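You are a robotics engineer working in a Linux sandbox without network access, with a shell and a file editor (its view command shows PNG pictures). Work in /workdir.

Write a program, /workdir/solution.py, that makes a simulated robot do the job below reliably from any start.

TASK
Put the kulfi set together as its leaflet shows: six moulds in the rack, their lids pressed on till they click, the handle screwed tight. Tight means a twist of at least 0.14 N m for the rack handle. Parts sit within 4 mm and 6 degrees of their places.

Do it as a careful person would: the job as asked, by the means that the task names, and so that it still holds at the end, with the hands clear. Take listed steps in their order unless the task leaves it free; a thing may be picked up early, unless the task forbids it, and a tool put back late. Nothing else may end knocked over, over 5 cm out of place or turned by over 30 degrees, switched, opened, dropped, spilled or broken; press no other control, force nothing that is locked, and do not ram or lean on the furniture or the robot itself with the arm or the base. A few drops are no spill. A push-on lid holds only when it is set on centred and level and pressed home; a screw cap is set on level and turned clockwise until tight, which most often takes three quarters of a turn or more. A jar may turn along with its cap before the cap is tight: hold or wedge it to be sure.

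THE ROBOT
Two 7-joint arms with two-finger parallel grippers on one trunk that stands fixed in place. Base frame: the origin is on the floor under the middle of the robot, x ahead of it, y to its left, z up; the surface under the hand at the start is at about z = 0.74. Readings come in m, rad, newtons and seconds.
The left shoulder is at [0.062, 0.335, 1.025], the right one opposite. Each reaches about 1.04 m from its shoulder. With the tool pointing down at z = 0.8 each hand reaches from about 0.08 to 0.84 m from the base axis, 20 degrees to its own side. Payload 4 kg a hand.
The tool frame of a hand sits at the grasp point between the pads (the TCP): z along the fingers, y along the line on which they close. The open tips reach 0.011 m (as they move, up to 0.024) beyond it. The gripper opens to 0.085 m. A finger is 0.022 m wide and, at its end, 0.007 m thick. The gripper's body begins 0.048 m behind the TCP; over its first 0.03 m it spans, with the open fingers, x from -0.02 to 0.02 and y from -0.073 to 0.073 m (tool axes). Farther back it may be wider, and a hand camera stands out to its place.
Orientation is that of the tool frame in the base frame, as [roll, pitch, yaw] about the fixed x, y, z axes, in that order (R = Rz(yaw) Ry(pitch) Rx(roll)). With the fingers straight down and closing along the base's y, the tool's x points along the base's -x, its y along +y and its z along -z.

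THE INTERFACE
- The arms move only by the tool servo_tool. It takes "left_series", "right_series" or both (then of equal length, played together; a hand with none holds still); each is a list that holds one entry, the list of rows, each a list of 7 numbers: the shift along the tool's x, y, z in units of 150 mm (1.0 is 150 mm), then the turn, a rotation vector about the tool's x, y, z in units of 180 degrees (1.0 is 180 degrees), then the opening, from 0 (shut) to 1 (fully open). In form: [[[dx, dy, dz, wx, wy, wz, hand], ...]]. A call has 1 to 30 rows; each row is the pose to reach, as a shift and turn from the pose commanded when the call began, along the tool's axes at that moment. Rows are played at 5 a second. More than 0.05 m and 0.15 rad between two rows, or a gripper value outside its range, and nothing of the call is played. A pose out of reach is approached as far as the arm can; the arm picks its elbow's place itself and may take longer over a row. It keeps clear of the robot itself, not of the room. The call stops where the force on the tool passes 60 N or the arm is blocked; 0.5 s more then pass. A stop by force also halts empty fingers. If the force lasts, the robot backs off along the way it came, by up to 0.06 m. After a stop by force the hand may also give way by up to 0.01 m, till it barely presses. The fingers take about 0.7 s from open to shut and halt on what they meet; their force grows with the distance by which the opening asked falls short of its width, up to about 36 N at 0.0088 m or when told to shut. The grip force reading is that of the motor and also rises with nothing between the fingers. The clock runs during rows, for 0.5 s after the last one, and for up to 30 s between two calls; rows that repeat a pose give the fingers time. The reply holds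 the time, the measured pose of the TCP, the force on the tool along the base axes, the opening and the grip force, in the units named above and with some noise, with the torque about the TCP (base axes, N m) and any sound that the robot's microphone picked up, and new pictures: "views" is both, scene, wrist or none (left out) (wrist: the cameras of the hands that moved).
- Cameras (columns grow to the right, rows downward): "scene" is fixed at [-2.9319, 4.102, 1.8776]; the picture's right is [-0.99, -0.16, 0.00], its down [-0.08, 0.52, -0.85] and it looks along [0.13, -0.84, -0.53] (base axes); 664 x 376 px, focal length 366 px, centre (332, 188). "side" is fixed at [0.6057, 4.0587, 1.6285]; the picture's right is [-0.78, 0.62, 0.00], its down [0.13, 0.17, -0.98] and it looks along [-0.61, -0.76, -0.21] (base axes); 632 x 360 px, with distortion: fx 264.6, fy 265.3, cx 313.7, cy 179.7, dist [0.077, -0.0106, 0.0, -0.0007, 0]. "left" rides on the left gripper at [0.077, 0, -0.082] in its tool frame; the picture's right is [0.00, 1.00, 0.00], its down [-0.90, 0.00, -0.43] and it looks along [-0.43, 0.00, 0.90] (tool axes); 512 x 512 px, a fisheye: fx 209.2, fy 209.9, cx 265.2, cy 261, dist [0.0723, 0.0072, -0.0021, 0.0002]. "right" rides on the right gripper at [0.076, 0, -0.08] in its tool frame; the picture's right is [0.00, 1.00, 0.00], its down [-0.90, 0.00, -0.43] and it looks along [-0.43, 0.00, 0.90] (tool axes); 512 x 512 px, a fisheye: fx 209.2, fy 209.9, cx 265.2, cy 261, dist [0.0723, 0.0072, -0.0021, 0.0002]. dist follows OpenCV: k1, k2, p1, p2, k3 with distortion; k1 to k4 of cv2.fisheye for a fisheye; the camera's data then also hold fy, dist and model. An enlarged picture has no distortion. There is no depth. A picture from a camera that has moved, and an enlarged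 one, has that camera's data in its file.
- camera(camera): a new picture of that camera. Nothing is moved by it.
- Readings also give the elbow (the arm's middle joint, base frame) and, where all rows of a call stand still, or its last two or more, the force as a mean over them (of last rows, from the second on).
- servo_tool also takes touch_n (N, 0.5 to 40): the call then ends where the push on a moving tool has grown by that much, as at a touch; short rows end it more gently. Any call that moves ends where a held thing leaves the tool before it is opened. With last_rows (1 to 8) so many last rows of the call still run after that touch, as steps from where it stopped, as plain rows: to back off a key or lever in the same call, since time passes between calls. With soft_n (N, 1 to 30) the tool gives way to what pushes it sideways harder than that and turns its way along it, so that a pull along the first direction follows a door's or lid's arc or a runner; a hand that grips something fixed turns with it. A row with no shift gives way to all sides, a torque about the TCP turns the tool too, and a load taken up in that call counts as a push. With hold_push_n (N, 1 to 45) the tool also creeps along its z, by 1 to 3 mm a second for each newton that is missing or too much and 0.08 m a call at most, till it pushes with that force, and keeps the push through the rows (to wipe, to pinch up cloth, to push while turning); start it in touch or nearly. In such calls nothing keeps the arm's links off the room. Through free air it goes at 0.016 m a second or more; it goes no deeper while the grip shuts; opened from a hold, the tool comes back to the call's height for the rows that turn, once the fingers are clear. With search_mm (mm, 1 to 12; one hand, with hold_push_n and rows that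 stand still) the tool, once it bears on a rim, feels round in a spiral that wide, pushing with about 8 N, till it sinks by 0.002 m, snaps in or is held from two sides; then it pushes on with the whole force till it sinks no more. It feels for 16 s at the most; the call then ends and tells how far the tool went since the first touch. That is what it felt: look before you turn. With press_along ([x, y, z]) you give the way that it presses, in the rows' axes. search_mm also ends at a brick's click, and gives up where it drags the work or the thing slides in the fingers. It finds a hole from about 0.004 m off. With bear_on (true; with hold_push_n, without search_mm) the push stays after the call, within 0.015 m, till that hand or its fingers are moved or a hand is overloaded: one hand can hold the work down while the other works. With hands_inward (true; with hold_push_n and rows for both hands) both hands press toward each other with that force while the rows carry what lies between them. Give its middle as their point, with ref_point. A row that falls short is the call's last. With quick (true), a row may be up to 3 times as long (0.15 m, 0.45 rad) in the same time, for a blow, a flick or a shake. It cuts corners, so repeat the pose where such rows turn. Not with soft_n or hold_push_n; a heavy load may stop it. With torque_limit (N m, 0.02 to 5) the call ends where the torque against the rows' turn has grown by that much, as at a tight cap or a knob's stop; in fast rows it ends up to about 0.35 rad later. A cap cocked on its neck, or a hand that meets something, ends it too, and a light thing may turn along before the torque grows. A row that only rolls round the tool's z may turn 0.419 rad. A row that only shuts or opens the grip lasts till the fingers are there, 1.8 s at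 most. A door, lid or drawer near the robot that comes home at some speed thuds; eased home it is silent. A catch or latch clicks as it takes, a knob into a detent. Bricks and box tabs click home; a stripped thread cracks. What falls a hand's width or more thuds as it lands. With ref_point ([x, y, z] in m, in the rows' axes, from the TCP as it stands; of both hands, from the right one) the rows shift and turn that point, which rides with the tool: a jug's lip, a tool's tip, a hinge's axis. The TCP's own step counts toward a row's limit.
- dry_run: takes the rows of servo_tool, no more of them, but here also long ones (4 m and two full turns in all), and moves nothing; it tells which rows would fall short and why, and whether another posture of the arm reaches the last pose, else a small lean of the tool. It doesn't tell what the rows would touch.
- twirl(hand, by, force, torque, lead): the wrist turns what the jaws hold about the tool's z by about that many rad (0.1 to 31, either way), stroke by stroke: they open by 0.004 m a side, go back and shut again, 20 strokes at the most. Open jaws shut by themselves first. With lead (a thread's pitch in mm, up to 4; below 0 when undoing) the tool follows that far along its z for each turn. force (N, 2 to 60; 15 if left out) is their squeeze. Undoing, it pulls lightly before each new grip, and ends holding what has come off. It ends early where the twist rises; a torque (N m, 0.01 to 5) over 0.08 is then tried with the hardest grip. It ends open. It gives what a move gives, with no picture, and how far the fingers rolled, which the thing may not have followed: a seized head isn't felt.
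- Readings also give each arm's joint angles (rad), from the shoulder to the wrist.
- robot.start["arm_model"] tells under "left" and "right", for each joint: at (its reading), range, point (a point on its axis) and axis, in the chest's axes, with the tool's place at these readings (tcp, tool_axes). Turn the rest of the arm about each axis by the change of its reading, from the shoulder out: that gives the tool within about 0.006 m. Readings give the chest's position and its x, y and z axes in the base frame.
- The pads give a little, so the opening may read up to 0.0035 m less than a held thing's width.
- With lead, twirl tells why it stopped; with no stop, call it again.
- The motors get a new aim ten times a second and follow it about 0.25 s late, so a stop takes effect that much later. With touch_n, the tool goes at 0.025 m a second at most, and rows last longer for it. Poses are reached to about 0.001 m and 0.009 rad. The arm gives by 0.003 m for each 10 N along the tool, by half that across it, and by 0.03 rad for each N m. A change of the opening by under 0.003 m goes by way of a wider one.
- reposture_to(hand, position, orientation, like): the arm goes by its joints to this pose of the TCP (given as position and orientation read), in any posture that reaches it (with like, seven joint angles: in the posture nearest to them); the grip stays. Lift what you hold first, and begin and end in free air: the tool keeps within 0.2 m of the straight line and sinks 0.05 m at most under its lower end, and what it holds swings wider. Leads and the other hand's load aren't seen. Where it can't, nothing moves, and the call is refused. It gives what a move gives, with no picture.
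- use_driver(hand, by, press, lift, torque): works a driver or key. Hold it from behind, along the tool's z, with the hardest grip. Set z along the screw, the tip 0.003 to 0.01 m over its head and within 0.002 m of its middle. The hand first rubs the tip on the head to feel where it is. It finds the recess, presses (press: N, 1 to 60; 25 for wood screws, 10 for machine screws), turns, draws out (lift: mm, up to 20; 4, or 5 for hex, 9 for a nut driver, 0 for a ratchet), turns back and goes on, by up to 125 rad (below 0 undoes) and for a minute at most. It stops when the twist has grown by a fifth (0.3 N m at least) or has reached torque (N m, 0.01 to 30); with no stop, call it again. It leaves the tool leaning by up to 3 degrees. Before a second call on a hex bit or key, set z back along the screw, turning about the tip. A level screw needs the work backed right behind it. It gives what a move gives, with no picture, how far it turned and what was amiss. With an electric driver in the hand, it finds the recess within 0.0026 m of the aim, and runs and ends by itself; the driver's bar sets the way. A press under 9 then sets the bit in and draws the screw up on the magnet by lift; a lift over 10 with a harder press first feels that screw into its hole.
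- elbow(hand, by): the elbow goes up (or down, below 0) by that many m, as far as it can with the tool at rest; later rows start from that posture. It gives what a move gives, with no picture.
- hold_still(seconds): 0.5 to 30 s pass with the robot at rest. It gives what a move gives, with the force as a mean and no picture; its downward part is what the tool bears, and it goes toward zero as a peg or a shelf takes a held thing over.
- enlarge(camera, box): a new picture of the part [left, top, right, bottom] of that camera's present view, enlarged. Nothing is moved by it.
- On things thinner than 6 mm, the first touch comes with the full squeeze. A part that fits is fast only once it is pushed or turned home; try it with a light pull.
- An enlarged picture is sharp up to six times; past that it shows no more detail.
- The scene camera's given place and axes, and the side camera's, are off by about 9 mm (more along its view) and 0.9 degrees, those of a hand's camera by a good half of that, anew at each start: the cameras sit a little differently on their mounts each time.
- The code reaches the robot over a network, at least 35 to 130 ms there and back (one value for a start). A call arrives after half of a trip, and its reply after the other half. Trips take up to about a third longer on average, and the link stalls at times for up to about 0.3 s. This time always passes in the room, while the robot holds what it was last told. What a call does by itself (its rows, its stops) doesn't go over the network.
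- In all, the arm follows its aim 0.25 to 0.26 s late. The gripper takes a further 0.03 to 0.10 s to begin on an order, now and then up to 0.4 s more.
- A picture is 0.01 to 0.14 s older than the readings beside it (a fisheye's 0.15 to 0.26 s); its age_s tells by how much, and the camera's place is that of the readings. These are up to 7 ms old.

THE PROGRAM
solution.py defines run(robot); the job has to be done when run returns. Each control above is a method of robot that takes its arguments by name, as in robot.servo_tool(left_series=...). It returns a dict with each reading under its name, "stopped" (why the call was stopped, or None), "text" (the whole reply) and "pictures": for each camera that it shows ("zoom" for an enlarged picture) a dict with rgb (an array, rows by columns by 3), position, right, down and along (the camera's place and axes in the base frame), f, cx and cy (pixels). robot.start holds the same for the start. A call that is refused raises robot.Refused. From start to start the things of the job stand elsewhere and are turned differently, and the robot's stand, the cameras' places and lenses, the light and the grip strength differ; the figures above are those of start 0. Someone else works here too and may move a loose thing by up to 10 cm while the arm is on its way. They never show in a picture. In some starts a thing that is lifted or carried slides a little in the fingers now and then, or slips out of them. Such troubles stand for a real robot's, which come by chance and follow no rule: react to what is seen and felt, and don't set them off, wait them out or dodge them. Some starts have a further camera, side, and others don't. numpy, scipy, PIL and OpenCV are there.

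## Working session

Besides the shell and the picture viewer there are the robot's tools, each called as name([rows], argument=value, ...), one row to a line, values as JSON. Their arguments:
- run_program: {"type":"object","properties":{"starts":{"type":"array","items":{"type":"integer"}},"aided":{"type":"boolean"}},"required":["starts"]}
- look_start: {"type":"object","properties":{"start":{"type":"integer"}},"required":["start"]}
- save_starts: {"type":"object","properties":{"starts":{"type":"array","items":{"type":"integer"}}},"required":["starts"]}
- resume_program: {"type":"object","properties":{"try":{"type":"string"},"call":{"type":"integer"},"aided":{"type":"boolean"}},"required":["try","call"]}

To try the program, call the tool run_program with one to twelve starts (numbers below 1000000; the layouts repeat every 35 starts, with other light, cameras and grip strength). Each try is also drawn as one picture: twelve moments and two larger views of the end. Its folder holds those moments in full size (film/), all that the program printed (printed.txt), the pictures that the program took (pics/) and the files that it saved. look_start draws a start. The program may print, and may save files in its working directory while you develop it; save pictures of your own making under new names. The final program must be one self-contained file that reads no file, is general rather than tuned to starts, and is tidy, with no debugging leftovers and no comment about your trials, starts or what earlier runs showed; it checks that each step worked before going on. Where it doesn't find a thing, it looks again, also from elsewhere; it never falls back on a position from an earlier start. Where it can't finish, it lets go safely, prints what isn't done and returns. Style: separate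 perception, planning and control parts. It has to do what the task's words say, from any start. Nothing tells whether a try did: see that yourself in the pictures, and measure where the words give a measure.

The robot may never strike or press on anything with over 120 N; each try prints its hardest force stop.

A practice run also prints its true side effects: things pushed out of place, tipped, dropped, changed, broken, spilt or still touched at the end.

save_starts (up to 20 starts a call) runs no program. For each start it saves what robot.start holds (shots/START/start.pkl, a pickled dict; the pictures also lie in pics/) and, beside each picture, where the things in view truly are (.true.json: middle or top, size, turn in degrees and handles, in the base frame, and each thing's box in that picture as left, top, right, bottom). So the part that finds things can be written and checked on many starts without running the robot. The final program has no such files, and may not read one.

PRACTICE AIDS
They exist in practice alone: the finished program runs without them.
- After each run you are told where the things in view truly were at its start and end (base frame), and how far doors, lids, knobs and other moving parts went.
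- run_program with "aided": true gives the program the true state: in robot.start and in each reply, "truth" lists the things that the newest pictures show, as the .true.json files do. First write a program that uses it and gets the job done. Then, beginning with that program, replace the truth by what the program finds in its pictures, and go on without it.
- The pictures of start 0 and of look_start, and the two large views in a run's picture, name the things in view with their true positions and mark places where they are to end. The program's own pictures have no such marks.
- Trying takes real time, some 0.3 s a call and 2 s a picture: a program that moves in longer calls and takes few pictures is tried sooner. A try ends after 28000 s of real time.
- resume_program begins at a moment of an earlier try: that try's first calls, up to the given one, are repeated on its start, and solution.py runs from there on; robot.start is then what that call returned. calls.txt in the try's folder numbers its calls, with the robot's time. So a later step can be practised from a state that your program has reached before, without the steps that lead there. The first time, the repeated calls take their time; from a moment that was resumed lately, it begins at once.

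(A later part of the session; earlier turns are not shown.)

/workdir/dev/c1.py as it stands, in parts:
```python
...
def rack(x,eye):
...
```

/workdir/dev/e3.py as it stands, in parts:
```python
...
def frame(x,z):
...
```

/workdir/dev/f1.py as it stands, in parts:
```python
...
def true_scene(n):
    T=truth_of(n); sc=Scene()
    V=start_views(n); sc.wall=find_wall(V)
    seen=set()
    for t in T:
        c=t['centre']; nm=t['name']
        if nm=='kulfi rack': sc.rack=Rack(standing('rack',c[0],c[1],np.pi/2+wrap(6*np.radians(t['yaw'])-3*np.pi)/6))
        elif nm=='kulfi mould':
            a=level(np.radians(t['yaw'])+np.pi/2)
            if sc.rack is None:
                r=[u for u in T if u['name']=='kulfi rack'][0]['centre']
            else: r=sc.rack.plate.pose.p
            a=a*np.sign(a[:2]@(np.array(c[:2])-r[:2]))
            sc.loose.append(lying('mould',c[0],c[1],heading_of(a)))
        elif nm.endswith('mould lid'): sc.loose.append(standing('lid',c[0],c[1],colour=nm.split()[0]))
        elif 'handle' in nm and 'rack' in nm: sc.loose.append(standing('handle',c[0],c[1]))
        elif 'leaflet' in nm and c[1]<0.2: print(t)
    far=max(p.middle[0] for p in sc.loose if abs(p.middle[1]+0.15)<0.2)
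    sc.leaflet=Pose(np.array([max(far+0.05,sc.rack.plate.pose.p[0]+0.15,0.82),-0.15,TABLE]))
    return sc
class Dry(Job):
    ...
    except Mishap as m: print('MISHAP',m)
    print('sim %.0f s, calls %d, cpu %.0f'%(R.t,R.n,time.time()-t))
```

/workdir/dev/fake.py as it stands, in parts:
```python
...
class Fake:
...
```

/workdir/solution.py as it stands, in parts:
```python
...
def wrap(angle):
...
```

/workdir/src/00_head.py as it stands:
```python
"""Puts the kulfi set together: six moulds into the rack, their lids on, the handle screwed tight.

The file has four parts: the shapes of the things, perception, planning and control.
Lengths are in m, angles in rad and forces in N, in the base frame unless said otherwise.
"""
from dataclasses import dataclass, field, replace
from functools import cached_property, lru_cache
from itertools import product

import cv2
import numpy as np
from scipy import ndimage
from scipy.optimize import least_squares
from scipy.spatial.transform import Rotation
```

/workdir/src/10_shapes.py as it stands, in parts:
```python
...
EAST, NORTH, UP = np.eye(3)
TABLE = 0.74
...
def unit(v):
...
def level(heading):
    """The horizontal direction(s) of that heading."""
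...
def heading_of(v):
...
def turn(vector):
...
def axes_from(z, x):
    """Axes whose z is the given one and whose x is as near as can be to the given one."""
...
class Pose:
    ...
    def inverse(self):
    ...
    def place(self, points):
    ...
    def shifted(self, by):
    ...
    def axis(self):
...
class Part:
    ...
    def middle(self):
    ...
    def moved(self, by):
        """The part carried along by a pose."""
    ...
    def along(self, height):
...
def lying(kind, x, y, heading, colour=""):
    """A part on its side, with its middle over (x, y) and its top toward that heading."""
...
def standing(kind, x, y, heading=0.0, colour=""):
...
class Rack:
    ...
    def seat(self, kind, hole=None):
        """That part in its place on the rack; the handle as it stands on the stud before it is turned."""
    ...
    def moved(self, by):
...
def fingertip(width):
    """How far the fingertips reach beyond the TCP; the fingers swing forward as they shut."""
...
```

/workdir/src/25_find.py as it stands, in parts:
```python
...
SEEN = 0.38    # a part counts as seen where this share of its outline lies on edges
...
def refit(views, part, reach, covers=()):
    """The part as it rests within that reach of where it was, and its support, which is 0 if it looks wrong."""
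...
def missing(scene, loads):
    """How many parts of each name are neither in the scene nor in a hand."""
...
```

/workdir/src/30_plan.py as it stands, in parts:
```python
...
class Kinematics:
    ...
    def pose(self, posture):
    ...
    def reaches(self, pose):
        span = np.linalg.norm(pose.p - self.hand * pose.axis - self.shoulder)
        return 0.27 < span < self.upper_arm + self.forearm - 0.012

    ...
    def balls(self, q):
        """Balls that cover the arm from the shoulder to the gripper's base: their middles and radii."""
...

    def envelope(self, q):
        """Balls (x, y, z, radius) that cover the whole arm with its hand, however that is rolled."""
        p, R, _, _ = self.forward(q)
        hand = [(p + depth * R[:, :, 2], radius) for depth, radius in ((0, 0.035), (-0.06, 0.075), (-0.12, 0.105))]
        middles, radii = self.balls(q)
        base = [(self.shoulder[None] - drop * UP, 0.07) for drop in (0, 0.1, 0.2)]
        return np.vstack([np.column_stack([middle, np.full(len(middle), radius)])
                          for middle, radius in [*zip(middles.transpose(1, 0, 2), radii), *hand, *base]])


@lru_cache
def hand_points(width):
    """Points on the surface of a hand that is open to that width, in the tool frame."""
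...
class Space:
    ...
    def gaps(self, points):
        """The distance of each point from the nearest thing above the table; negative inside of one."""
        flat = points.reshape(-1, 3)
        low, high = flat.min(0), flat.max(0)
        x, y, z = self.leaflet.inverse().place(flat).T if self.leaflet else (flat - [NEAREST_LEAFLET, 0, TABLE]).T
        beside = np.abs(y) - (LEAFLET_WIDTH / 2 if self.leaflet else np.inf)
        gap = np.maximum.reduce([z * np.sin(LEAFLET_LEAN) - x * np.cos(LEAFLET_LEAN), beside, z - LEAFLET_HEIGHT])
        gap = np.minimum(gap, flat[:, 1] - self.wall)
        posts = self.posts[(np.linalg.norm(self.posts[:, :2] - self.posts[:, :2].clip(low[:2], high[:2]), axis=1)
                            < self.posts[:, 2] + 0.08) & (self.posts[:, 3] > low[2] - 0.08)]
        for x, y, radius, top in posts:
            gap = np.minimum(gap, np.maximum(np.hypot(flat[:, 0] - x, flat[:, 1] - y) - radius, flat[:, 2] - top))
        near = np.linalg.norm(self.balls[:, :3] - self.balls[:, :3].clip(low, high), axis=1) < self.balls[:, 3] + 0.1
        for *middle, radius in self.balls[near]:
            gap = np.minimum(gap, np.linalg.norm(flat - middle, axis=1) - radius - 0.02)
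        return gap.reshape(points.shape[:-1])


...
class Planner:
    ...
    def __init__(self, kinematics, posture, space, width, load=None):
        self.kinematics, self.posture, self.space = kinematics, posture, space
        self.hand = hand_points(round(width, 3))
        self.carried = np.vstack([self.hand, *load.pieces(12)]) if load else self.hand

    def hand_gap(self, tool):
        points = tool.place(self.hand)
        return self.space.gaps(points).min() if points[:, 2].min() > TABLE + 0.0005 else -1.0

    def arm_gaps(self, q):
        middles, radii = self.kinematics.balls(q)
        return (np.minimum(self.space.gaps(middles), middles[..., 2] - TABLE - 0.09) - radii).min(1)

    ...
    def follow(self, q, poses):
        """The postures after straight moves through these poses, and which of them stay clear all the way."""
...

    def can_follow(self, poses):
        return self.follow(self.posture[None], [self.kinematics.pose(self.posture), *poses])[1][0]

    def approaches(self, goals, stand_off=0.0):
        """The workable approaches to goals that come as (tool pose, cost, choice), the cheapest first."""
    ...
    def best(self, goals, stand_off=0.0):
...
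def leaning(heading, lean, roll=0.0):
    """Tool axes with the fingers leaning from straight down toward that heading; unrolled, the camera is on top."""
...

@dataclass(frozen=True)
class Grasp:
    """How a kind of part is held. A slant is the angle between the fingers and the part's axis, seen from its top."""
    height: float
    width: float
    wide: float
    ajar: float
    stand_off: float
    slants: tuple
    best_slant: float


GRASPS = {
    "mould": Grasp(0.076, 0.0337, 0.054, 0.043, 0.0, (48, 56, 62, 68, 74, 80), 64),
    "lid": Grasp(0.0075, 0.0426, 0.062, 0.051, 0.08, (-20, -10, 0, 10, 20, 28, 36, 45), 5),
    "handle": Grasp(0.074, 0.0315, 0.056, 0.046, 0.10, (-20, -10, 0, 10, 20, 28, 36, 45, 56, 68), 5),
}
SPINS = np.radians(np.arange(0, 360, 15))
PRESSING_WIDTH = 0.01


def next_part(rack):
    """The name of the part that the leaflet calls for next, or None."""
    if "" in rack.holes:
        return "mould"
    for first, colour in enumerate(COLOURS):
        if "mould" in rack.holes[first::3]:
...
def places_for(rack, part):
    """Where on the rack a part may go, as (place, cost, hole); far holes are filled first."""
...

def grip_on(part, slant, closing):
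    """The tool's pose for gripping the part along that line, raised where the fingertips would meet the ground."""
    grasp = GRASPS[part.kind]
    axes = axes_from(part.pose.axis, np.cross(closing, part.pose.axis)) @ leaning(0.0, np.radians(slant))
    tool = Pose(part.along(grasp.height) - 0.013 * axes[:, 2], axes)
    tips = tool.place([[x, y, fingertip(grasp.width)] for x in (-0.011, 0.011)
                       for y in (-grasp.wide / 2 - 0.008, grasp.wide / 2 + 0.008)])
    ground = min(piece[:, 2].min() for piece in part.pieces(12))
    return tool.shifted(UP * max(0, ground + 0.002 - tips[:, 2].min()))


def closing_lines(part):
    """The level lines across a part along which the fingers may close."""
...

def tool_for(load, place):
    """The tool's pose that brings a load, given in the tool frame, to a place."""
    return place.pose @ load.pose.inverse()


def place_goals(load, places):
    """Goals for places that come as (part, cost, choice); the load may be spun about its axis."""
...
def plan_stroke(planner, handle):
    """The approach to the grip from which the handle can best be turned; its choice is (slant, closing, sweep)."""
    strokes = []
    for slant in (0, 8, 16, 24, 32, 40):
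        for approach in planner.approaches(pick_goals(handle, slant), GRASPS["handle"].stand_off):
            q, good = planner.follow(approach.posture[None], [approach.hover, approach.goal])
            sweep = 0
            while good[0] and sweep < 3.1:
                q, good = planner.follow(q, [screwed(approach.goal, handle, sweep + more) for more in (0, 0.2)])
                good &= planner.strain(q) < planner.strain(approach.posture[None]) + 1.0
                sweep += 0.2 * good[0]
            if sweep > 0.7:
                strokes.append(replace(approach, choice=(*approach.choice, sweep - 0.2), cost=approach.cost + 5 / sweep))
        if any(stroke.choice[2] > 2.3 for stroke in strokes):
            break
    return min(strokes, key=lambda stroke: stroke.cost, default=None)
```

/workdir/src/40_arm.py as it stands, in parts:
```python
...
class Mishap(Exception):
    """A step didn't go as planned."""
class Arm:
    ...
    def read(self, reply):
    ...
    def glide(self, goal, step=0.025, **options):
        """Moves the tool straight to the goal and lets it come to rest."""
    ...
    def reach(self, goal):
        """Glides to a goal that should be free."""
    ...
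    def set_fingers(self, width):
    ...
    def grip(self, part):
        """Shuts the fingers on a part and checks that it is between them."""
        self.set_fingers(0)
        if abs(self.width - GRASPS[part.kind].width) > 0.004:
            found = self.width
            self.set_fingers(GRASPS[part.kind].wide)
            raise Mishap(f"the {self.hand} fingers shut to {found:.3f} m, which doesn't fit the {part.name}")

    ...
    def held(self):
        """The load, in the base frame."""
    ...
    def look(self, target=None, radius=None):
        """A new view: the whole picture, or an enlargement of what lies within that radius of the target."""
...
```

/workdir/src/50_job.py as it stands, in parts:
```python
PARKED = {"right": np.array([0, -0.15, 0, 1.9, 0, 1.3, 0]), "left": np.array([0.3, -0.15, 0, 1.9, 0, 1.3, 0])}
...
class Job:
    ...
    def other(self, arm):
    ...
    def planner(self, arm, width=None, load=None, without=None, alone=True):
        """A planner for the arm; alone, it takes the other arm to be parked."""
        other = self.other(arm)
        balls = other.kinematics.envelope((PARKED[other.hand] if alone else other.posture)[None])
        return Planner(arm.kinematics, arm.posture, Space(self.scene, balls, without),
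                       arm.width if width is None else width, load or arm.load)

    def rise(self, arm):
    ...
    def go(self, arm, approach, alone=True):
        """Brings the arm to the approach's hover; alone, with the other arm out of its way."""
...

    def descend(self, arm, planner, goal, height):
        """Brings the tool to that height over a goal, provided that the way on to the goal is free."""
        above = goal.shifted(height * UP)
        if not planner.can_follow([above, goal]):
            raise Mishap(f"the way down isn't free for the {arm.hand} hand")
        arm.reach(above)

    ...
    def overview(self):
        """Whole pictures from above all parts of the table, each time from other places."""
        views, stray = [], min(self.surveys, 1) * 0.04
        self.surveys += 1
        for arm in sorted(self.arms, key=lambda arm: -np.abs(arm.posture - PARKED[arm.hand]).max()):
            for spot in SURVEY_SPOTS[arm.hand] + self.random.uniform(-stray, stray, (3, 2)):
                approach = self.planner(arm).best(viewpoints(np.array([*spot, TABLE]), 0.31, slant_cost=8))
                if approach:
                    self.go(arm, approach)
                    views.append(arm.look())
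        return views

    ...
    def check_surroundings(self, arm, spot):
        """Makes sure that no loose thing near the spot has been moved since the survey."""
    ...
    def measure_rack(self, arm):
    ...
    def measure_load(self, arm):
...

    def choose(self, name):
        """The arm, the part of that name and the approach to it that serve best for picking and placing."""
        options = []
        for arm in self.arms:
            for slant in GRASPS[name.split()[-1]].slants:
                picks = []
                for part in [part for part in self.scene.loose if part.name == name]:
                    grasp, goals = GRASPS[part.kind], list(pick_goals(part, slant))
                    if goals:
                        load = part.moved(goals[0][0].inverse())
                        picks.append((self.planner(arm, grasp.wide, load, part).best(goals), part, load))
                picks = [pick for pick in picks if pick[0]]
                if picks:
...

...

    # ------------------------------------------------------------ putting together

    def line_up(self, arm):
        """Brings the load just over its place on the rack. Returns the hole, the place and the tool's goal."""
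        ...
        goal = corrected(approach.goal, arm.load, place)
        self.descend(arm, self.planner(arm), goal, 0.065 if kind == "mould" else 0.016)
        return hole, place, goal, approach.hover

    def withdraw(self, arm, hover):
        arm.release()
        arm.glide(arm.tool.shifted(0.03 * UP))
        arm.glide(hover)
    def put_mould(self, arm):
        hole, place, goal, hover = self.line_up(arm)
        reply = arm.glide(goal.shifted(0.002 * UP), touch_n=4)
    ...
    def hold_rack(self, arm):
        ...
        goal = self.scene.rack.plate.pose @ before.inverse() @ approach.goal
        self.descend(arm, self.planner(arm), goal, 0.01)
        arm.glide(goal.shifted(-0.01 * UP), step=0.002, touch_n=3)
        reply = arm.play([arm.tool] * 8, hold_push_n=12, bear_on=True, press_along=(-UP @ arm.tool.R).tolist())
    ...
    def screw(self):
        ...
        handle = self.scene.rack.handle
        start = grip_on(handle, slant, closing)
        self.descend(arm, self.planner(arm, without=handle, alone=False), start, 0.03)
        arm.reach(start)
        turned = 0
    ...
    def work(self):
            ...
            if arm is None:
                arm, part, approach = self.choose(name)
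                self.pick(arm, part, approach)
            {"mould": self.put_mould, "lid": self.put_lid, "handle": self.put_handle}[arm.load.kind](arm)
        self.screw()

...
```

```bash
cd /workdir && python - <<'EOF'
s=open('dev/f1.py').read()
a=s.index("            a=level(np.radians"); b=s.index("        elif nm.endswith('mould lid')")
s=s[:a]+"            sc.loose.append(lying('mould',c[0],c[1],np.radians(t['yaw']-90)))\n"+s[b:]
s=s.replace("elif 'leaflet' in nm and c[1]<0.2: print(t)","elif nm=='kulfi leaflet': sc.leaflet=Pose(np.array([*c[:2],TABLE]),turn(np.radians(t['yaw']+90)*UP))@Pose(np.array([-0.098,0,0]))")
a=s.index("    far=max("); b=s.index("    return sc")
s=s[:a]+s[b:]
open('dev/f1.py','w').write(s)
s=open('src/30_plan.py').read()
s=s.replace("middles[..., 2] - TABLE - 0.09","middles[..., 2] - TABLE - 0.05")
open('src/30_plan.py','w').write(s)
EOF
cat > dev/f3.py <<'EOF'
from f1 import *
for n in map(int,sys.argv[1:]):
    R=Fake(n); j=Dry(R); j.scene=true_scene(n)
    print('start',n,'wall',round(j.scene.wall,3),'leaflet',j.scene.leaflet and j.scene.leaflet.p[:2], missing(j.scene,[]))
    for part in j.scene.loose:
        if part.kind!='mould': continue
        res={}
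        for tilt in (0,10,18,26,34):
          for arm in j.arms:
            for slant in (40,48,56,64,72,80,90,100,110,120,130):
              for sg in (1,-1):
                goals=[]
                for c in closing_lines(part):
                  for t in {tilt,-tilt}:
                    g=grip_on(part,sg*slant,turn(np.radians(t)*part.pose.axis)@c)
                    if g.axis[2]<-0.5: goals.append((g,0,0))
                if goals and j.planner(arm,0.054,part.moved(goals[0][0].inverse()),part).best(goals): res.setdefault((tilt,arm.hand[0]),[]).append(sg*slant)
          if any(abs(s)<=72 for v in res.values() for s in v): break
        if not any(0<s<=72 for k,v in res.items() if k[0]==0 for s in v): print('  ',part.middle[:2],np.degrees(heading_of(part.pose.axis)).round(),res)
EOF
(python dev/f3.py 0 1 2 3 4 5 6 7 8 9 > /tmp/a.txt 2>&1 & python dev/f3.py 10 11 12 13 14 15 16 17 18 19 > /tmp/b.txt 2>&1; wait); cat /tmp/a.txt /tmp/b.txt
```

```text
start 0 wall -0.49 leaflet None {}
   [0.683 0.101] 50.0 {(0, 'r'): [100, -100, 110, -110, 120, -120, -130], (0, 'l'): [80, -80, 90, -90, 100, -100, 110, -110, 120, -120, -130], (10, 'r'): [100, -100, 110, -110, 120, -120, -130], (10, 'l'): [56, -56, 64, -64, 72, -72, 80, -80, 90, -90, 100, -100, 110, -110, 120, -120, -130]}
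   [ 0.74  -0.349] -99.0 {(0, 'r'): [80, -80, 90, -90, 100, -100, 110, -110], (10, 'r'): [80, -80, 90, -90, 100, -100, 110, -110, 120, -120, 130, -130], (18, 'r'): [80, -80, 90, -90, 100, -100, 110, -110, 120, -120]}
start 1 wall -0.536 leaflet [ 0.819  -0.2117] {}
   [ 0.726 -0.134] 44.0 {(0, 'r'): [90, -90, 100, -100, 110, -110, 120], (10, 'r'): [90, -90, 100, -100, 110, -110, 120, -130], (18, 'r'): [90, -90, 100, -100, 110, -110, 120, -130], (18, 'l'): [110, -110, 120], (26, 'r'): [80, -80, 90, -90, 100, -100, 110, -110, 120, -130], (26, 'l'): [80, -80, 90, -90, 100, -100, 110, -110, 120], (34, 'r'): [80, -80, 90, -90, 100, -100, 110, -110, 120, -130], (34, 'l'): [64, -64, 72, -72, 80, -80, 90, -90, 100, -100, 110, 120]}
   [ 0.607 -0.021] 28.0 {(0, 'r'): [80, -80, 90, -90, 100, -100, 110, -110, 120, -120, -130], (0, 'l'): [80, -80, 90, -90, 100, -100, 110, -110, 120, -120, -130], (10, 'r'): [80, -80, 90, -90, 100, -100, 110, -110, 120, -120, -130], (10, 'l'): [64, -64, 72, -72, 80, -80, 90, -90, 100, -100, 110, -110, 120, -120, -130]}
   [ 0.732 -0.382] -99.0 {(0, 'r'): [80, -80, 90, -90, 100, -100, 110, -110, 120, -120], (10, 'r'): [72, -72, 80, -80, 90, -90, 100, -100, 110, -110, 120, -120, -130]}
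start 2 wall -0.492 leaflet None {}
   [0.72 0.05] 73.0 {(0, 'r'): [110, -110, 120, -120, -130], (10, 'r'): [100, -100, 110, -110, 120, -120, -130], (10, 'l'): [40, -40, 48, -48, 56, -56, 64, -64, 72, -72, 80, -80, 90, -90, 100, -100, 110, -110, 120, -120]}
start 3 wall -0.482 leaflet None {}
   [0.708 0.054] 56.0 {(0, 'r'): [100, -100, 110, -110, 120, -130], (0, 'l'): [100, -100, 110, -110, 120, -130], (10, 'r'): [100, -100, 110, -110, 120, -130], (10, 'l'): [64, -64, 72, -72, 80, -80, 90, -90, 100, -100, 110, -110, 120, -130]}
start 4 wall -0.49 leaflet None {}
   [0.768 0.005] 55.0 {(26, 'r'): [120], (26, 'l'): [120], (34, 'r'): [100, -100, 110, -110, 120, -130], (34, 'l'): [90, -90, 100, -100, 110, -110, 120, -130]}
start 5 wall -0.542 leaflet None {}
   [ 0.485 -0.38 ] -122.0 {(0, 'r'): [120, -120, 130, -130], (10, 'r'): [80, -80, 90, -90, 100, -100, 110, -110, 120, -120, 130, -130], (18, 'r'): [80, -80, 90, -90, 100, -100, 110, -110, 120, -120, 130, -130], (18, 'l'): [130, -130], (26, 'r'): [90, -90, 100, -100, 110, -110, 120, -120, 130, -130], (26, 'l'): [130, -130], (34, 'r'): [90, -90, 100, -100, 110, -110, 120, -120, 130, -130], (34, 'l'): [130, -130]}
   [ 0.692 -0.399] -100.0 {(0, 'r'): [80, -80, 90, -90, 100, -100, 110, -110, 120, -120, 130, -130], (10, 'r'): [80, -80, 90, -90, 100, -100, 110, -110, 120, -120, 130, -130], (18, 'r'): [90, -90, 100, -100, 110, -110, 120, -120, 130, -130]}
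start 6 wall -0.538 leaflet None {}
   [ 0.574 -0.386] -86.0 {(0, 'r'): [80, -80, 90, -90, 100, -100], (10, 'r'): [80, -80, 90, -90, 100, -100, 110, -110, 120, -120, -130], (10, 'l'): [-130], (18, 'r'): [80, -80, 90, -90, 100, -100, 110, -110, 120, -120, -130], (18, 'l'): [120, -120, -130], (26, 'r'): [80, -80, 90, -90, 100, -100, 110, -110, 120, -120, -130], (26, 'l'): [-130], (34, 'r'): [80, -80, 90, -90, 100, -100, 110, -110, 120, -120, -130], (34, 'l'): [-130]}
start 7 wall -0.488 leaflet None {}
   [0.779 0.041] 42.0 {}
start 8 wall -0.546 leaflet None {}
   [ 0.645 -0.088] 63.0 {(0, 'r'): [80, -80, 90, -90, 100, -100, 110, -110, 120, -120, -130], (10, 'r'): [72, -72, 80, -80, 90, -90, 100, -100, 110, -110, 120, -120, 130, -130], (10, 'l'): [40, -40, 48, -48, 56, -56, 64, -64, 72, -72, 80, -80, 90, -90, 100, -100, 110, -110]}
start 9 wall -0.542 leaflet None {}
start 10 wall -0.486 leaflet None {}
   [0.799 0.079] 54.0 {}
start 11 wall -0.492 leaflet None {}
   [ 0.721 -0.048] 63.0 {(0, 'r'): [100, -100, 110, -110, 120, -130], (10, 'r'): [90, -90, 100, -100, 110, -110, 120, -130], (18, 'r'): [90, -90, 100, -100, 110, -110, 120, -120, -130], (18, 'l'): [48, -48, 56, -56, 64, -64, 72, -72, 80, -80, 90, -90, 100, -100, 110, -110, 120]}
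start 12 wall -0.596 leaflet None {}
   [ 0.797 -0.163] 32.0 {}
start 13 wall -0.59 leaflet None {'handle': 1}
   [ 0.739 -0.049] 49.0 {(0, 'r'): [100, -100, 110, -110, 120, -130], (10, 'r'): [100, -100, 110, -110, 120, -120, -130], (18, 'r'): [90, -90, 100, -100, 110, -110, 120, -130], (18, 'l'): [80, -80, 90, -90, 100, -100, 110, -110], (26, 'r'): [90, -90, 100, -100, 120, -130], (26, 'l'): [64, -64, 72, -72, 80, -80, 90, -90, 100, -100]}
start 14 wall -0.498 leaflet None {}
   [0.695 0.049] 55.0 {(0, 'r'): [100, -100, 110, -110, 120], (0, 'l'): [90, -90, 100, -100, 110, -110, 120], (10, 'r'): [100, -100, 110, -110, 120], (10, 'l'): [64, -64, 72, -72, 80, -80, 90, -90, 100, -100]}
start 15 wall -0.49 leaflet None {}
   [ 0.721 -0.051] 50.0 {(0, 'r'): [100, -100, 110, -110, 120, -130], (10, 'r'): [90, -90, 100, -100, 110, -110, 120, -130], (10, 'l'): [100, -100, 110, -110, 120, -130], (18, 'r'): [90, -90, 100, -100, 110, -110, 120, -130], (18, 'l'): [72, -72, 80, -80, 90, -90, 100, -100, 110, -110, 120]}
   [ 0.685 -0.345] -96.0 {(0, 'r'): [80, -80, 90, -90, 100, -100, 110, -110, 120, -120, -130], (10, 'r'): [80, -80, 90, -90, 100, -100, 110, -110, 120, -120, -130], (18, 'r'): [80, -80, 90, -90, 100, -100, 110, -110, 120, -120, 130, -130], (26, 'r'): [80, -80, 90, -90, 100, -100, 110, -110, 120, -120, -130], (26, 'l'): [-130], (34, 'r'): [-72, 80, -80, 90, -90, 100, -100, 110, -110, 120, -120, -130], (34, 'l'): [120, -120, -130]}
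start 16 wall -0.592 leaflet None {}
   [ 0.592 -0.436] -84.0 {(0, 'r'): [-72, 80, -80, 90, -90, 100, -100, 110, -110, 120, -130]}
start 17 wall -0.498 leaflet None {'handle': 1}
   [0.527 0.051] 59.0 {(10, 'r'): [110, -110, 120, -120], (10, 'l'): [110, -110, 120, -120], (18, 'r'): [72, -72, 90, -90, 100, -100, 110, -110, 120, -120, 130, -130], (18, 'l'): [40, -40, 48, -48, 56, -56, 64, -64, 72, -72, 80, -80, 90, -90, 100, -100, 110, -110, 120, -120, 130, -130]}
   [ 0.772 -0.073] 71.0 {(34, 'r'): [80, -80, 90, -90, 100, -100], (34, 'l'): [-48, 56, -56, 64, -64, 72, -72, 80, -80, 90, -90, 100, -100]}
start 18 wall -0.486 leaflet None {}
   [ 0.601 -0.341] -109.0 {(0, 'r'): [80, -80, 90, -90, 100, -100, 110, -110, 120, -120, 130, -130], (10, 'r'): [-72, 80, -80, 90, -90, 100, -100, 110, -110, 120, -120, 130, -130]}
   [ 0.701 -0.048] 35.0 {(0, 'r'): [110, -110, 120, -120, 130, -130], (0, 'l'): [110, -110, 120, -120, 130, -130], (10, 'r'): [90, -90, 100, -100, 110, -110, 120, -120, 130, -130], (10, 'l'): [90, -90, 100, -100, 110, -110, 120, -120, -130], (18, 'r'): [90, -90, 100, -100, 110, -110, 120, -120, 130, -130], (18, 'l'): [80, -80, 90, -90, 100, -100, 110, -110, 120, -120, -130], (26, 'r'): [90, -90, 100, -100, 110, -110, 120, -120, 130, -130], (26, 'l'): [72, -72, 80, -80, 90, -90, 100, -100, 110, -110, 120, -120, -130]}
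   [ 0.789 -0.213] -102.0 {(34, 'r'): [48, -48, 56, -56, 64, -64, 72, -72, 80, -80, 90, -90, 100, -100]}
start 19 wall -0.496 leaflet None {}
   [0.752 0.102] 69.0 {(0, 'r'): [130, -130], (10, 'r'): [110, -110, 120, -120, 130, -130], (10, 'l'): [72, -72, 90, -90, 100, -100, 110, -110, 120, -120, 130, -130]}
```

```bash
cd /workdir && python - <<'EOF'
s=open('src/30_plan.py').read()
a=s.index('@dataclass(frozen=True)\nclass Grasp:'); b=s.index('SPINS =')
s=s[:a]+'''@dataclass(frozen=True)
class Grasp:
    """How a kind of part is held. A slant is the angle between the fingers and the part's axis, seen from its top;
    with a negative one the hand is rolled over, so that its camera is below."""
    height: float
    width: float
    stand_off: float
    slants: tuple
    best_slant: float

    def opening(self, closing=EAST):
        """How far the fingers open; less where they close along a sloping line and so come nearer to the table."""
        return self.width + (0.02 if abs(closing[2]) < 0.1 else 0.0105)

    @property
    def ajar(self):
        return self.width + 0.009


GRASPS = {
    "mould": Grasp(0.076, 0.0337, 0.0, (48, 56, 64, 72, 80, 90, 100, 110, 120, 132, -56, -72, -90, -105, -120), 60),
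    "lid": Grasp(0.0075, 0.0426, 0.08, (0, 10, 20, 28, 36, 45, -15, -30, -45, 132, -132), 5),
    "handle": Grasp(0.074, 0.0315, 0.10, (0, 10, 20, 28, 36, 45, 56, 68, 80, 95, 110, 125, -15, -30, -56, -110), 5),
}
PICK_STAND_OFF = 0.08
'''+s[b:]
a=s.index('def grip_on'); b=s.index('def tool_for')
s=s[:a]+'''def resting_places(space, part):
    """Free places near the robot where a part can be put down to be gripped anew, as (place, cost, None)."""
    spots = np.array(list(product(np.arange(0.38, 0.63, 0.02), np.arange(-0.30, 0.13, 0.02), [TABLE])))
    gaps = np.linalg.norm(spots[:, None, :2] - space.posts[:, :2], axis=2) - space.posts[:, 2]
    costs = 0.1 / (gaps.min(1) - 0.045).clip(0.001, 0.06) + 2 * np.linalg.norm(spots[:, :2] - [0.5, -0.1], axis=1)
    for _ in range(4):
        (x, y, _), cost = spots[costs.argmin()], costs.min()
        costs[np.linalg.norm(spots[:, :2] - [x, y], axis=1) < 0.07] = np.inf
        if cost < 20 and part.kind != "mould":
            yield standing(part.kind, x, y, colour=part.colour), cost, None
        for swing in np.radians([-80, -40, 0, 40, 80]) if cost < 20 else []:
            yield lying(part.kind, x, y, np.pi + swing, part.colour), cost + 3 + 0.2 * abs(swing), None


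def upward(closing):
    """The way up that leads between the fingers."""
    return unit(UP - closing * closing[2])


def grip_on(part, slant, closing):
    """The tool's pose for gripping the part along that line, and how far it is raised to keep off the table."""
    grasp = GRASPS[part.kind]
    axes = axes_from(part.pose.axis, np.cross(closing, part.pose.axis)) @ leaning(0.0, np.radians(slant))
    tool = Pose(part.along(grasp.height) - 0.013 * axes[:, 2], axes)
    tips = [[x, side * (width / 2 + 0.008), fingertip(width)]
            for x, side, width in product((-0.011, 0.011), (-1, 1), (grasp.width, grasp.opening(closing)))]
    raised = max(0, TABLE + 0.0015 - tool.place(tips)[:, 2].min()) / upward(closing)[2]
    return tool.shifted(raised * upward(closing)), raised


def closing_lines(part):
    """The lines across a part along which the fingers may close."""
    if abs(part.pose.axis[2]) > 0.9:
        return level(SPINS)
    return level(np.radians([0, 10, 17, 24, -10, -17, -24])) @ axes_from(part.pose.axis, np.cross(part.pose.axis, UP)).T


def pick_goals(part, slant_costs):
    """Goals for gripping a part at some slants, given with their costs; the choice is (slant, closing line)."""
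    for (slant, cost), closing, sign in product(slant_costs.items(), closing_lines(part), (1, -1)):
        if sign == 1 or abs(part.pose.axis[2]) < 0.9:
            tool, raised = grip_on(part, slant, sign * closing)
            if tool.axis[2] < -0.6:
                awkward = np.radians(abs(slant) - GRASPS[part.kind].best_slant) ** 2 + 0.5 * (slant < 0)
                yield tool, cost + awkward + 3 * abs(closing[2]) + (raised / 0.009) ** 2, (slant, sign * closing)


def load_at(part, slant):
    """A part as it is held at that slant, in the tool frame."""
    upright = replace(part, pose=Pose(UP))
    return upright.moved(grip_on(upright, slant, NORTH)[0].inverse())


'''+s[b:]
s=s.replace("planner.approaches(pick_goals(handle, slant), GRASPS","planner.approaches(pick_goals(handle, {slant: 0}), GRASPS")
s=s.replace("self.upper_arm + self.forearm - 0.012","self.upper_arm + self.forearm - 0.008")
open('src/30_plan.py','w').write(s)

s=open('src/40_arm.py').read()
s=s.replace("GRASPS[part.kind].wide)","GRASPS[part.kind].opening())")
open('src/40_arm.py','w').write(s)

s=open('src/50_job.py').read()
a=s.index('    def choose(self, name):'); b=s.index('    # ------------------------------------------------------------ putting together')
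s=s[:a]+'''    def plan_place(self, arm, load):
        grasp = GRASPS[load.kind]
        return self.planner(arm, grasp.ajar, load).best(place_goals(load, places_for(self.scene.rack, load)), grasp.stand_off)

    def plan_pick(self, name):
        """The arm, the part of that name and the approach that serve best; a grip that also does for placing is best."""
        parts, options = [part for part in self.scene.loose if part.name == name], []
        for arm in self.arms if parts else []:
            grasp = GRASPS[parts[0].kind]
            places = {slant: self.plan_place(arm, load_at(parts[0], slant)) for slant in grasp.slants}
            costs = {slant: min(place.cost, 4) if place else 4 for slant, place in places.items()}
            for part in parts:
                planner = self.planner(arm, grasp.opening(), without=part)
                options.append((arm, part, planner.best(pick_goals(part, costs), PICK_STAND_OFF)))
        options = [option for option in options if option[2]]
        if not options:
            raise Mishap(f"no {name} is within reach" if parts else f"no {name} is to be seen")
        return min(options, key=lambda option: option[2].cost)

    def pick(self, arm, part, approach):
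        slant, closing = approach.choice
        print(f"{arm.hand} picks {part.name} at", part.middle.round(3), "slant", slant, "tilt", np.degrees(np.arcsin(closing[2])).round(), "cost", round(approach.cost, 2))  # dev
        self.rise(arm)
        arm.set_fingers(GRASPS[part.kind].opening(closing))
        self.go(arm, approach)
        self.check_surroundings(arm, part.middle)
        covers = [other for other in self.scene.parts() if other is not part]
        seen, support = refit([arm.look(part.middle, 0.06)], part, 0.008, covers)
        print("   part", round(support, 2), ((seen.middle - part.middle) * 1000).round(1))  # dev
        if support < SEEN:
            raise Mishap(f"the {part.name} is no longer where it was")
        closing = seen.pose.R @ part.pose.R.T @ closing
        goal, _ = grip_on(seen, slant, closing)
        self.descend(arm, self.planner(arm, without=part), goal, 0.04 * upward(closing))
        arm.reach(goal)
        arm.grip(part)
        self.scene.loose.remove(part)
        arm.load = seen.moved(goal.inverse())
        self.just_surveyed = False
        arm.glide(goal.shifted(0.04 * upward(closing)))
        arm.glide(self.planner(arm).raised(approach.hover))

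    def put_down(self, arm):
        """Lays the load on a free spot, from where it can be gripped in a better way."""
        planner = self.planner(arm, GRASPS[arm.load.kind].ajar)
        goals = place_goals(arm.load, resting_places(planner.space, arm.load))
        approach = planner.best(((tool.shifted(0.003 * UP), cost + 8 * abs(tool.R[2, 1]) - tool.axis[2], choice)
                                 for tool, cost, choice in goals if tool.axis[2] < -0.6), PICK_STAND_OFF)
        self.go(arm, approach)
        print("   put down at", approach.goal.p.round(3), round(approach.cost, 2))  # dev
        self.check_surroundings(arm, approach.goal.p)
        self.descend(arm, planner, approach.goal, 0.02 * UP)
        arm.glide(approach.goal.shifted(-0.004 * UP), step=0.002, touch_n=1.5)
        self.scene.loose.append(arm.load.moved(approach.goal.shifted(-0.003 * UP)))
        self.withdraw(arm, approach.hover)

'''+s[b:]
s=s.replace('''    def descend(self, arm, planner, goal, height):
        """Brings the tool to that height over a goal, provided that the way on to the goal is free."""
        above = goal.shifted(height * UP)
        if not planner.can_follow([above, goal]):''','''    def descend(self, arm, planner, goal, offset):
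        """Brings the tool to that offset from a goal, provided that the way on to the goal is free."""
        above = goal.shifted(offset)
        if not planner.can_follow(arm.posture, [above, goal]):''')
a=s.index('    def line_up(self, arm):'); b=s.index('        self.go(arm, approach)\n        self.measure_rack(arm)\n        hole')
s=s[:a]+'''    def line_up(self, arm, approach):
        """Brings the load just over its place on the rack. Returns the place and the tool's goal."""
        kind = arm.load.kind
'''+s[b:]
s=s.replace('''0.065 if kind == "mould" else 0.016)
        return hole, place, goal, approach.hover''','''(0.065 if kind == "mould" else 0.016) * UP)
        return hole, place, goal, approach.hover''')
s=s.replace("self.line_up(arm)","self.line_up(arm, approach)")
for k in ("mould","lid","handle"): s=s.replace(f"def put_{k}(self, arm):",f"def put_{k}(self, arm, approach):")
s=s.replace("goal, 0.01)\n","goal, 0.01 * UP)\n").replace("start, 0.03)\n","start, 0.03 * UP)\n").replace("start = grip_on(handle, slant, closing)","start, _ = grip_on(handle, slant, closing)")
s=s.replace('''                arm, part, approach = self.choose(name)
                self.pick(arm, part, approach)
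            {"mould": self.put_mould, "lid": self.put_lid, "handle": self.put_handle}[arm.load.kind](arm)
''','''                arm, part, approach = self.plan_pick(name)
                self.pick(arm, part, approach)
            self.measure_load(arm)
            approach = self.plan_place(arm, arm.load) if arm.load.name == name else None
            if approach is None:
                self.put_down(arm)
            else:
                {"mould": self.put_mould, "lid": self.put_lid, "handle": self.put_handle}[arm.load.kind](arm, approach)
''')
s=s.replace("arm.glide(arm.tool.shifted(0.03 * UP))","arm.glide(arm.tool.shifted(0.03 * upward(arm.tool.R[:, 1])))")
open('src/50_job.py','w').write(s)
s=open('src/30_plan.py').read()
s=s.replace('''    def can_follow(self, poses):
        return self.follow(self.posture[None], [self.kinematics.pose(self.posture), *poses])[1][0]''','''    def can_follow(self, posture, poses):
        return self.follow(posture[None], [self.kinematics.pose(posture), *poses])[1][0]''')
s=s.replace('''        return self.space.gaps(points).min() if points[:, 2].min() > TABLE + 0.0005 else -1.0''','''        return self.space.gaps(points).min() if points[self.beyond_tips, 2].min() > TABLE + 0.001 else -1.0''')
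s=s.replace('''        self.carried = np.vstack''','''        self.beyond_tips = self.hand[:, 2] < fingertip(width) - 0.005
        self.carried = np.vstack''')
open('src/30_plan.py','w').write(s)
s=open('dev/f1.py').read()
s=s.replace("    return sc","    if sc.leaflet is None: sc.leaflet=Pose(np.array([max([0.8,sc.rack.plate.pose.p[0]+0.15]+[p.middle[0]+(0.075 if p.kind=='mould' else 0.05) for p in sc.loose if abs(p.middle[1]+0.15)<0.24]),-0.15,TABLE]))\n    if 'handle' in missing(sc,[]): sc.loose.append(standing('handle',0.4,0.2))\n    return sc")
open('dev/f1.py','w').write(s)
EOF
(timeout 560 python dev/f1.py 1 4 > /tmp/a.txt 2>&1 & timeout 560 python dev/f1.py 10 7 > /tmp/b.txt 2>&1; wait); cat /tmp/a.txt /tmp/b.txt | grep -v "^   \(part\|in\|press\|turn\|stud\|hold\)"
```

```text
== start 1 [ 0.574 -0.186  0.74 ] {}
left picks mould at [ 0.519 -0.016  0.752] slant 48 tilt 0.0 cost 0.99
left picks mould at [ 0.607 -0.021  0.752] slant 80 tilt 0.0 cost 1.02
right picks mould at [ 0.51  -0.384  0.752] slant 72 tilt -0.0 cost 1.73
right picks mould at [ 0.604 -0.368  0.752] slant 72 tilt -0.0 cost 1.8
right picks mould at [ 0.732 -0.382  0.752] slant 80 tilt -0.0 cost 2.16
right picks mould at [ 0.726 -0.134  0.752] slant 80 tilt -17.0 cost 3.19
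left picks green lid at [0.394 0.056 0.747] slant 0 tilt 0.0 cost 1.29
right picks green lid at [ 0.36  -0.459  0.747] slant 0 tilt 0.0 cost 1.47
right picks yellow lid at [0.696 0.091 0.747] slant 10 tilt 0.0 cost 0.91
right picks yellow lid at [ 0.643 -0.477  0.747] slant -15 tilt 0.0 cost 2.33
right picks pink lid at [0.533 0.099 0.747] slant 0 tilt 0.0 cost 0.72
right picks pink lid at [ 0.751 -0.256  0.747] slant 0 tilt 0.0 cost 1.42
right picks handle at [0.657 0.184 0.783] slant 20 tilt 0.0 cost 0.69
   stroke (0, array([0.866, 0.5  , 0.   ]), np.float64(0.6000000000000001))
sim 808 s, calls 539, cpu 94
== start 4 [ 0.625 -0.129  0.74 ] {}
left picks mould at [0.595 0.058 0.752] slant 56 tilt -0.0 cost 0.97
left picks mould at [0.446 0.039 0.752] slant 64 tilt -0.0 cost 0.89
right picks mould at [ 0.564 -0.298  0.752] slant 72 tilt 0.0 cost 1.25
right picks mould at [ 0.69  -0.307  0.752] slant 72 tilt 0.0 cost 1.61
right picks mould at [ 0.446 -0.26   0.752] slant 72 tilt 0.0 cost 1.79
left picks mould at [0.768 0.005 0.752] slant 72 tilt -17.0 cost 3.21
right picks green lid at [ 0.474 -0.135  0.747] slant 0 tilt 0.0 cost 1.09
right picks green lid at [ 0.759 -0.205  0.747] slant 10 tilt 0.0 cost 1.51
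right picks yellow lid at [0.663 0.03  0.747] slant 0 tilt 0.0 cost 0.82
right picks yellow lid at [ 0.824 -0.397  0.747] slant 10 tilt 0.0 cost 1.65
right picks pink lid at [ 0.408 -0.382  0.747] slant 0 tilt 0.0 cost 0.79
left picks pink lid at [0.648 0.177 0.747] slant 0 tilt 0.0 cost 1.64
right picks handle at [ 0.809 -0.139  0.783] slant 20 tilt 0.0 cost 0.79
   stroke (0, array([0.5  , 0.866, 0.   ]), np.float64(0.8))
sim 753 s, calls 449, cpu 87
== start 10 [ 0.719 -0.122  0.74 ] {}
right picks mould at [ 0.519 -0.252  0.752] slant 64 tilt -0.0 cost 1.19
right picks mould at [ 0.649 -0.296  0.752] slant 72 tilt 0.0 cost 1.03
right picks mould at [ 0.741 -0.296  0.752] slant 72 tilt 0.0 cost 1.3
left picks mould at [0.638 0.072 0.752] slant 72 tilt 0.0 cost 1.79
left picks mould at [0.701 0.043 0.752] slant 64 tilt -0.0 cost 1.66
left picks mould at [0.799 0.079 0.752] slant 80 tilt -17.0 cost 2.9
right picks green lid at [ 0.507 -0.049  0.747] slant 0 tilt 0.0 cost 1.1
right picks green lid at [0.542 0.041 0.747] slant 10 tilt 0.0 cost 1.33
right picks yellow lid at [0.534 0.145 0.747] slant 10 tilt 0.0 cost 0.8
right picks yellow lid at [ 0.893 -0.411  0.747] slant 28 tilt 0.0 cost 2.55
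left picks pink lid at [0.641 0.185 0.747] slant 20 tilt 0.0 cost 1.35
right picks pink lid at [ 0.564 -0.427  0.747] slant 20 tilt 0.0 cost 2.44
right picks handle at [ 0.858 -0.164  0.783] slant 20 tilt 0.0 cost 0.81
MISHAP the right arm can't get where it is needed
sim 374 s, calls 193, cpu 70
== start 7 [ 0.65  -0.143  0.74 ] {}
left picks mould at [0.611 0.087 0.752] slant 56 tilt -0.0 cost 1.01
left picks mould at [0.518 0.047 0.752] slant 56 tilt -0.0 cost 0.62
right picks mould at [ 0.516 -0.238  0.752] slant 64 tilt -0.0 cost 1.41
right picks mould at [ 0.787 -0.212  0.752] slant 56 tilt 0.0 cost 1.56
right picks mould at [ 0.582 -0.316  0.752] slant 72 tilt 0.0 cost 1.84
left picks mould at [0.779 0.041 0.752] slant 72 tilt -24.0 cost 4.81
   put down at [ 0.411 -0.001  0.78 ] 7.36
left picks mould at [0.44  0.02  0.752] slant 48 tilt -0.0 cost 1.62
right picks green lid at [0.527 0.139 0.747] slant 0 tilt 0.0 cost 1.16
right picks green lid at [ 0.354 -0.14   0.747] slant 0 tilt 0.0 cost 1.18
right picks yellow lid at [ 0.479 -0.104  0.747] slant 0 tilt 0.0 cost 0.75
right picks yellow lid at [ 0.771 -0.319  0.747] slant 10 tilt 0.0 cost 1.73
right picks pink lid at [ 0.767 -0.402  0.747] slant 10 tilt 0.0 cost 1.1
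left picks pink lid at [0.755 0.169 0.747] slant 10 tilt 0.0 cost 1.8
left picks handle at [ 0.436 -0.18   0.783] slant 20 tilt 0.0 cost 0.65
   stroke (0, array([0.866, 0.5  , 0.   ]), np.float64(0.8))
sim 754 s, calls 459, cpu 88
```

```bash
cd /workdir && python - <<'EOF'
s=open('src/30_plan.py').read()
a=s.index('    def envelope(self, q):'); b=s.index('@lru_cache')
s=s[:a]+'''    def envelope(self, posture, width):
        """Balls (x, y, z, radius) that cover the whole arm with its hand."""
        middles, radii = self.balls(posture[None])
        groups = [(middles[0], radii), (self.shoulder - np.outer([0, 0.1, 0.2], UP), 0.07),
                  (self.pose(posture).place(hand_points(round(width, 3))[::2]), 0.003)]
        return np.vstack([np.column_stack(np.broadcast_arrays(*points.T, radius)) for points, radius in groups])


'''+s[b:]
a=s.index('        for x, y, radius, top in posts:'); b=s.index('        return gap.reshape')
s=s[:a]+'''        balls = self.balls[np.linalg.norm(self.balls[:, :3] - self.balls[:, :3].clip(low, high), axis=1)
                           < self.balls[:, 3] + 0.1]
        to_posts = np.maximum(cdist(flat[:, :2], posts[:, :2]) - posts[:, 2], flat[:, 2:] - posts[:, 3])
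        to_balls = cdist(flat, balls[:, :3]) - balls[:, 3] - 0.02
        gap = np.column_stack([gap, to_posts, to_balls]).min(1)
'''+s[b:]
open('src/30_plan.py','w').write(s)
s=open('src/00_head.py').read()
s=s.replace("from scipy.spatial.transform","from scipy.spatial.distance import cdist\nfrom scipy.spatial.transform")
open('src/00_head.py','w').write(s)
s=open('src/50_job.py').read()
s=s.replace("envelope((PARKED[other.hand] if alone else other.posture)[None])","envelope(PARKED[other.hand] if alone else other.posture, other.width)")
open('src/50_job.py','w').write(s)
EOF
cat > dev/f4.py <<'EOF'
from f1 import *
for n in map(int,sys.argv[1:]):
    R=Fake(n); j=Dry(R); j.scene=true_scene(n); t=time.time()
    j.scene.loose=[]; j.scene.rack=replace(j.scene.rack,holes=('lid',)*6,handle=j.scene.rack.seat('handle'))
    print('== start',n,j.scene.rack.plate.pose.p)
    try: j.work()
    except Mishap as m: print('MISHAP',m)
    print('holder axis',j.arms[1].tool.axis,'sim %.0f s, calls %d, cpu %.0f'%(R.t,R.n,time.time()-t))
EOF
python dev/f4.py 1 8 10 12 19 | grep -v "^   \(part\|in\|press\|turn\|stud\|hold\)"
```

```text
== start 1 [ 0.574 -0.186  0.74 ]
   stroke (8, array([-0.9659, -0.2588,  0.    ]), np.float64(1.7999999999999998))
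holder axis [ 0.     -0.9063 -0.4226] sim 265 s, calls 123, cpu 14
== start 8 [ 0.43  -0.163  0.74 ]
   stroke (8, array([-1.,  0.,  0.]), np.float64(1.7999999999999998))
holder axis [-0.4532 -0.7849 -0.4226] sim 263 s, calls 122, cpu 11
== start 10 [ 0.719 -0.122  0.74 ]
   stroke (16, array([-1.,  0.,  0.]), np.float64(1.4))
holder axis [ 0.     -0.9063 -0.4226] sim 288 s, calls 154, cpu 7
== start 12 [ 0.621 -0.242  0.74 ]
   stroke (8, array([-0.9659, -0.2588,  0.    ]), np.float64(1.9999999999999998))
holder axis [-0.2346 -0.8754 -0.4226] sim 267 s, calls 114, cpu 14
== start 19 [ 0.751 -0.116  0.74 ]
   stroke (16, array([-0.9659,  0.2588,  0.    ]), np.float64(1.0))
holder axis [ 0.     -0.9063 -0.4226] sim 329 s, calls 210, cpu 6
```

```bash
cd /workdir && cat > mk.sh <<'EOF'
#!/bin/bash
# development build: sources plus the logging wrapper
cat src/*.py dev/wrap.py > solution.py && python -m py_compile solution.py && wc -l solution.py
EOF
chmod +x mk.sh && ./mk.sh
```

```text
1674 solution.py
```

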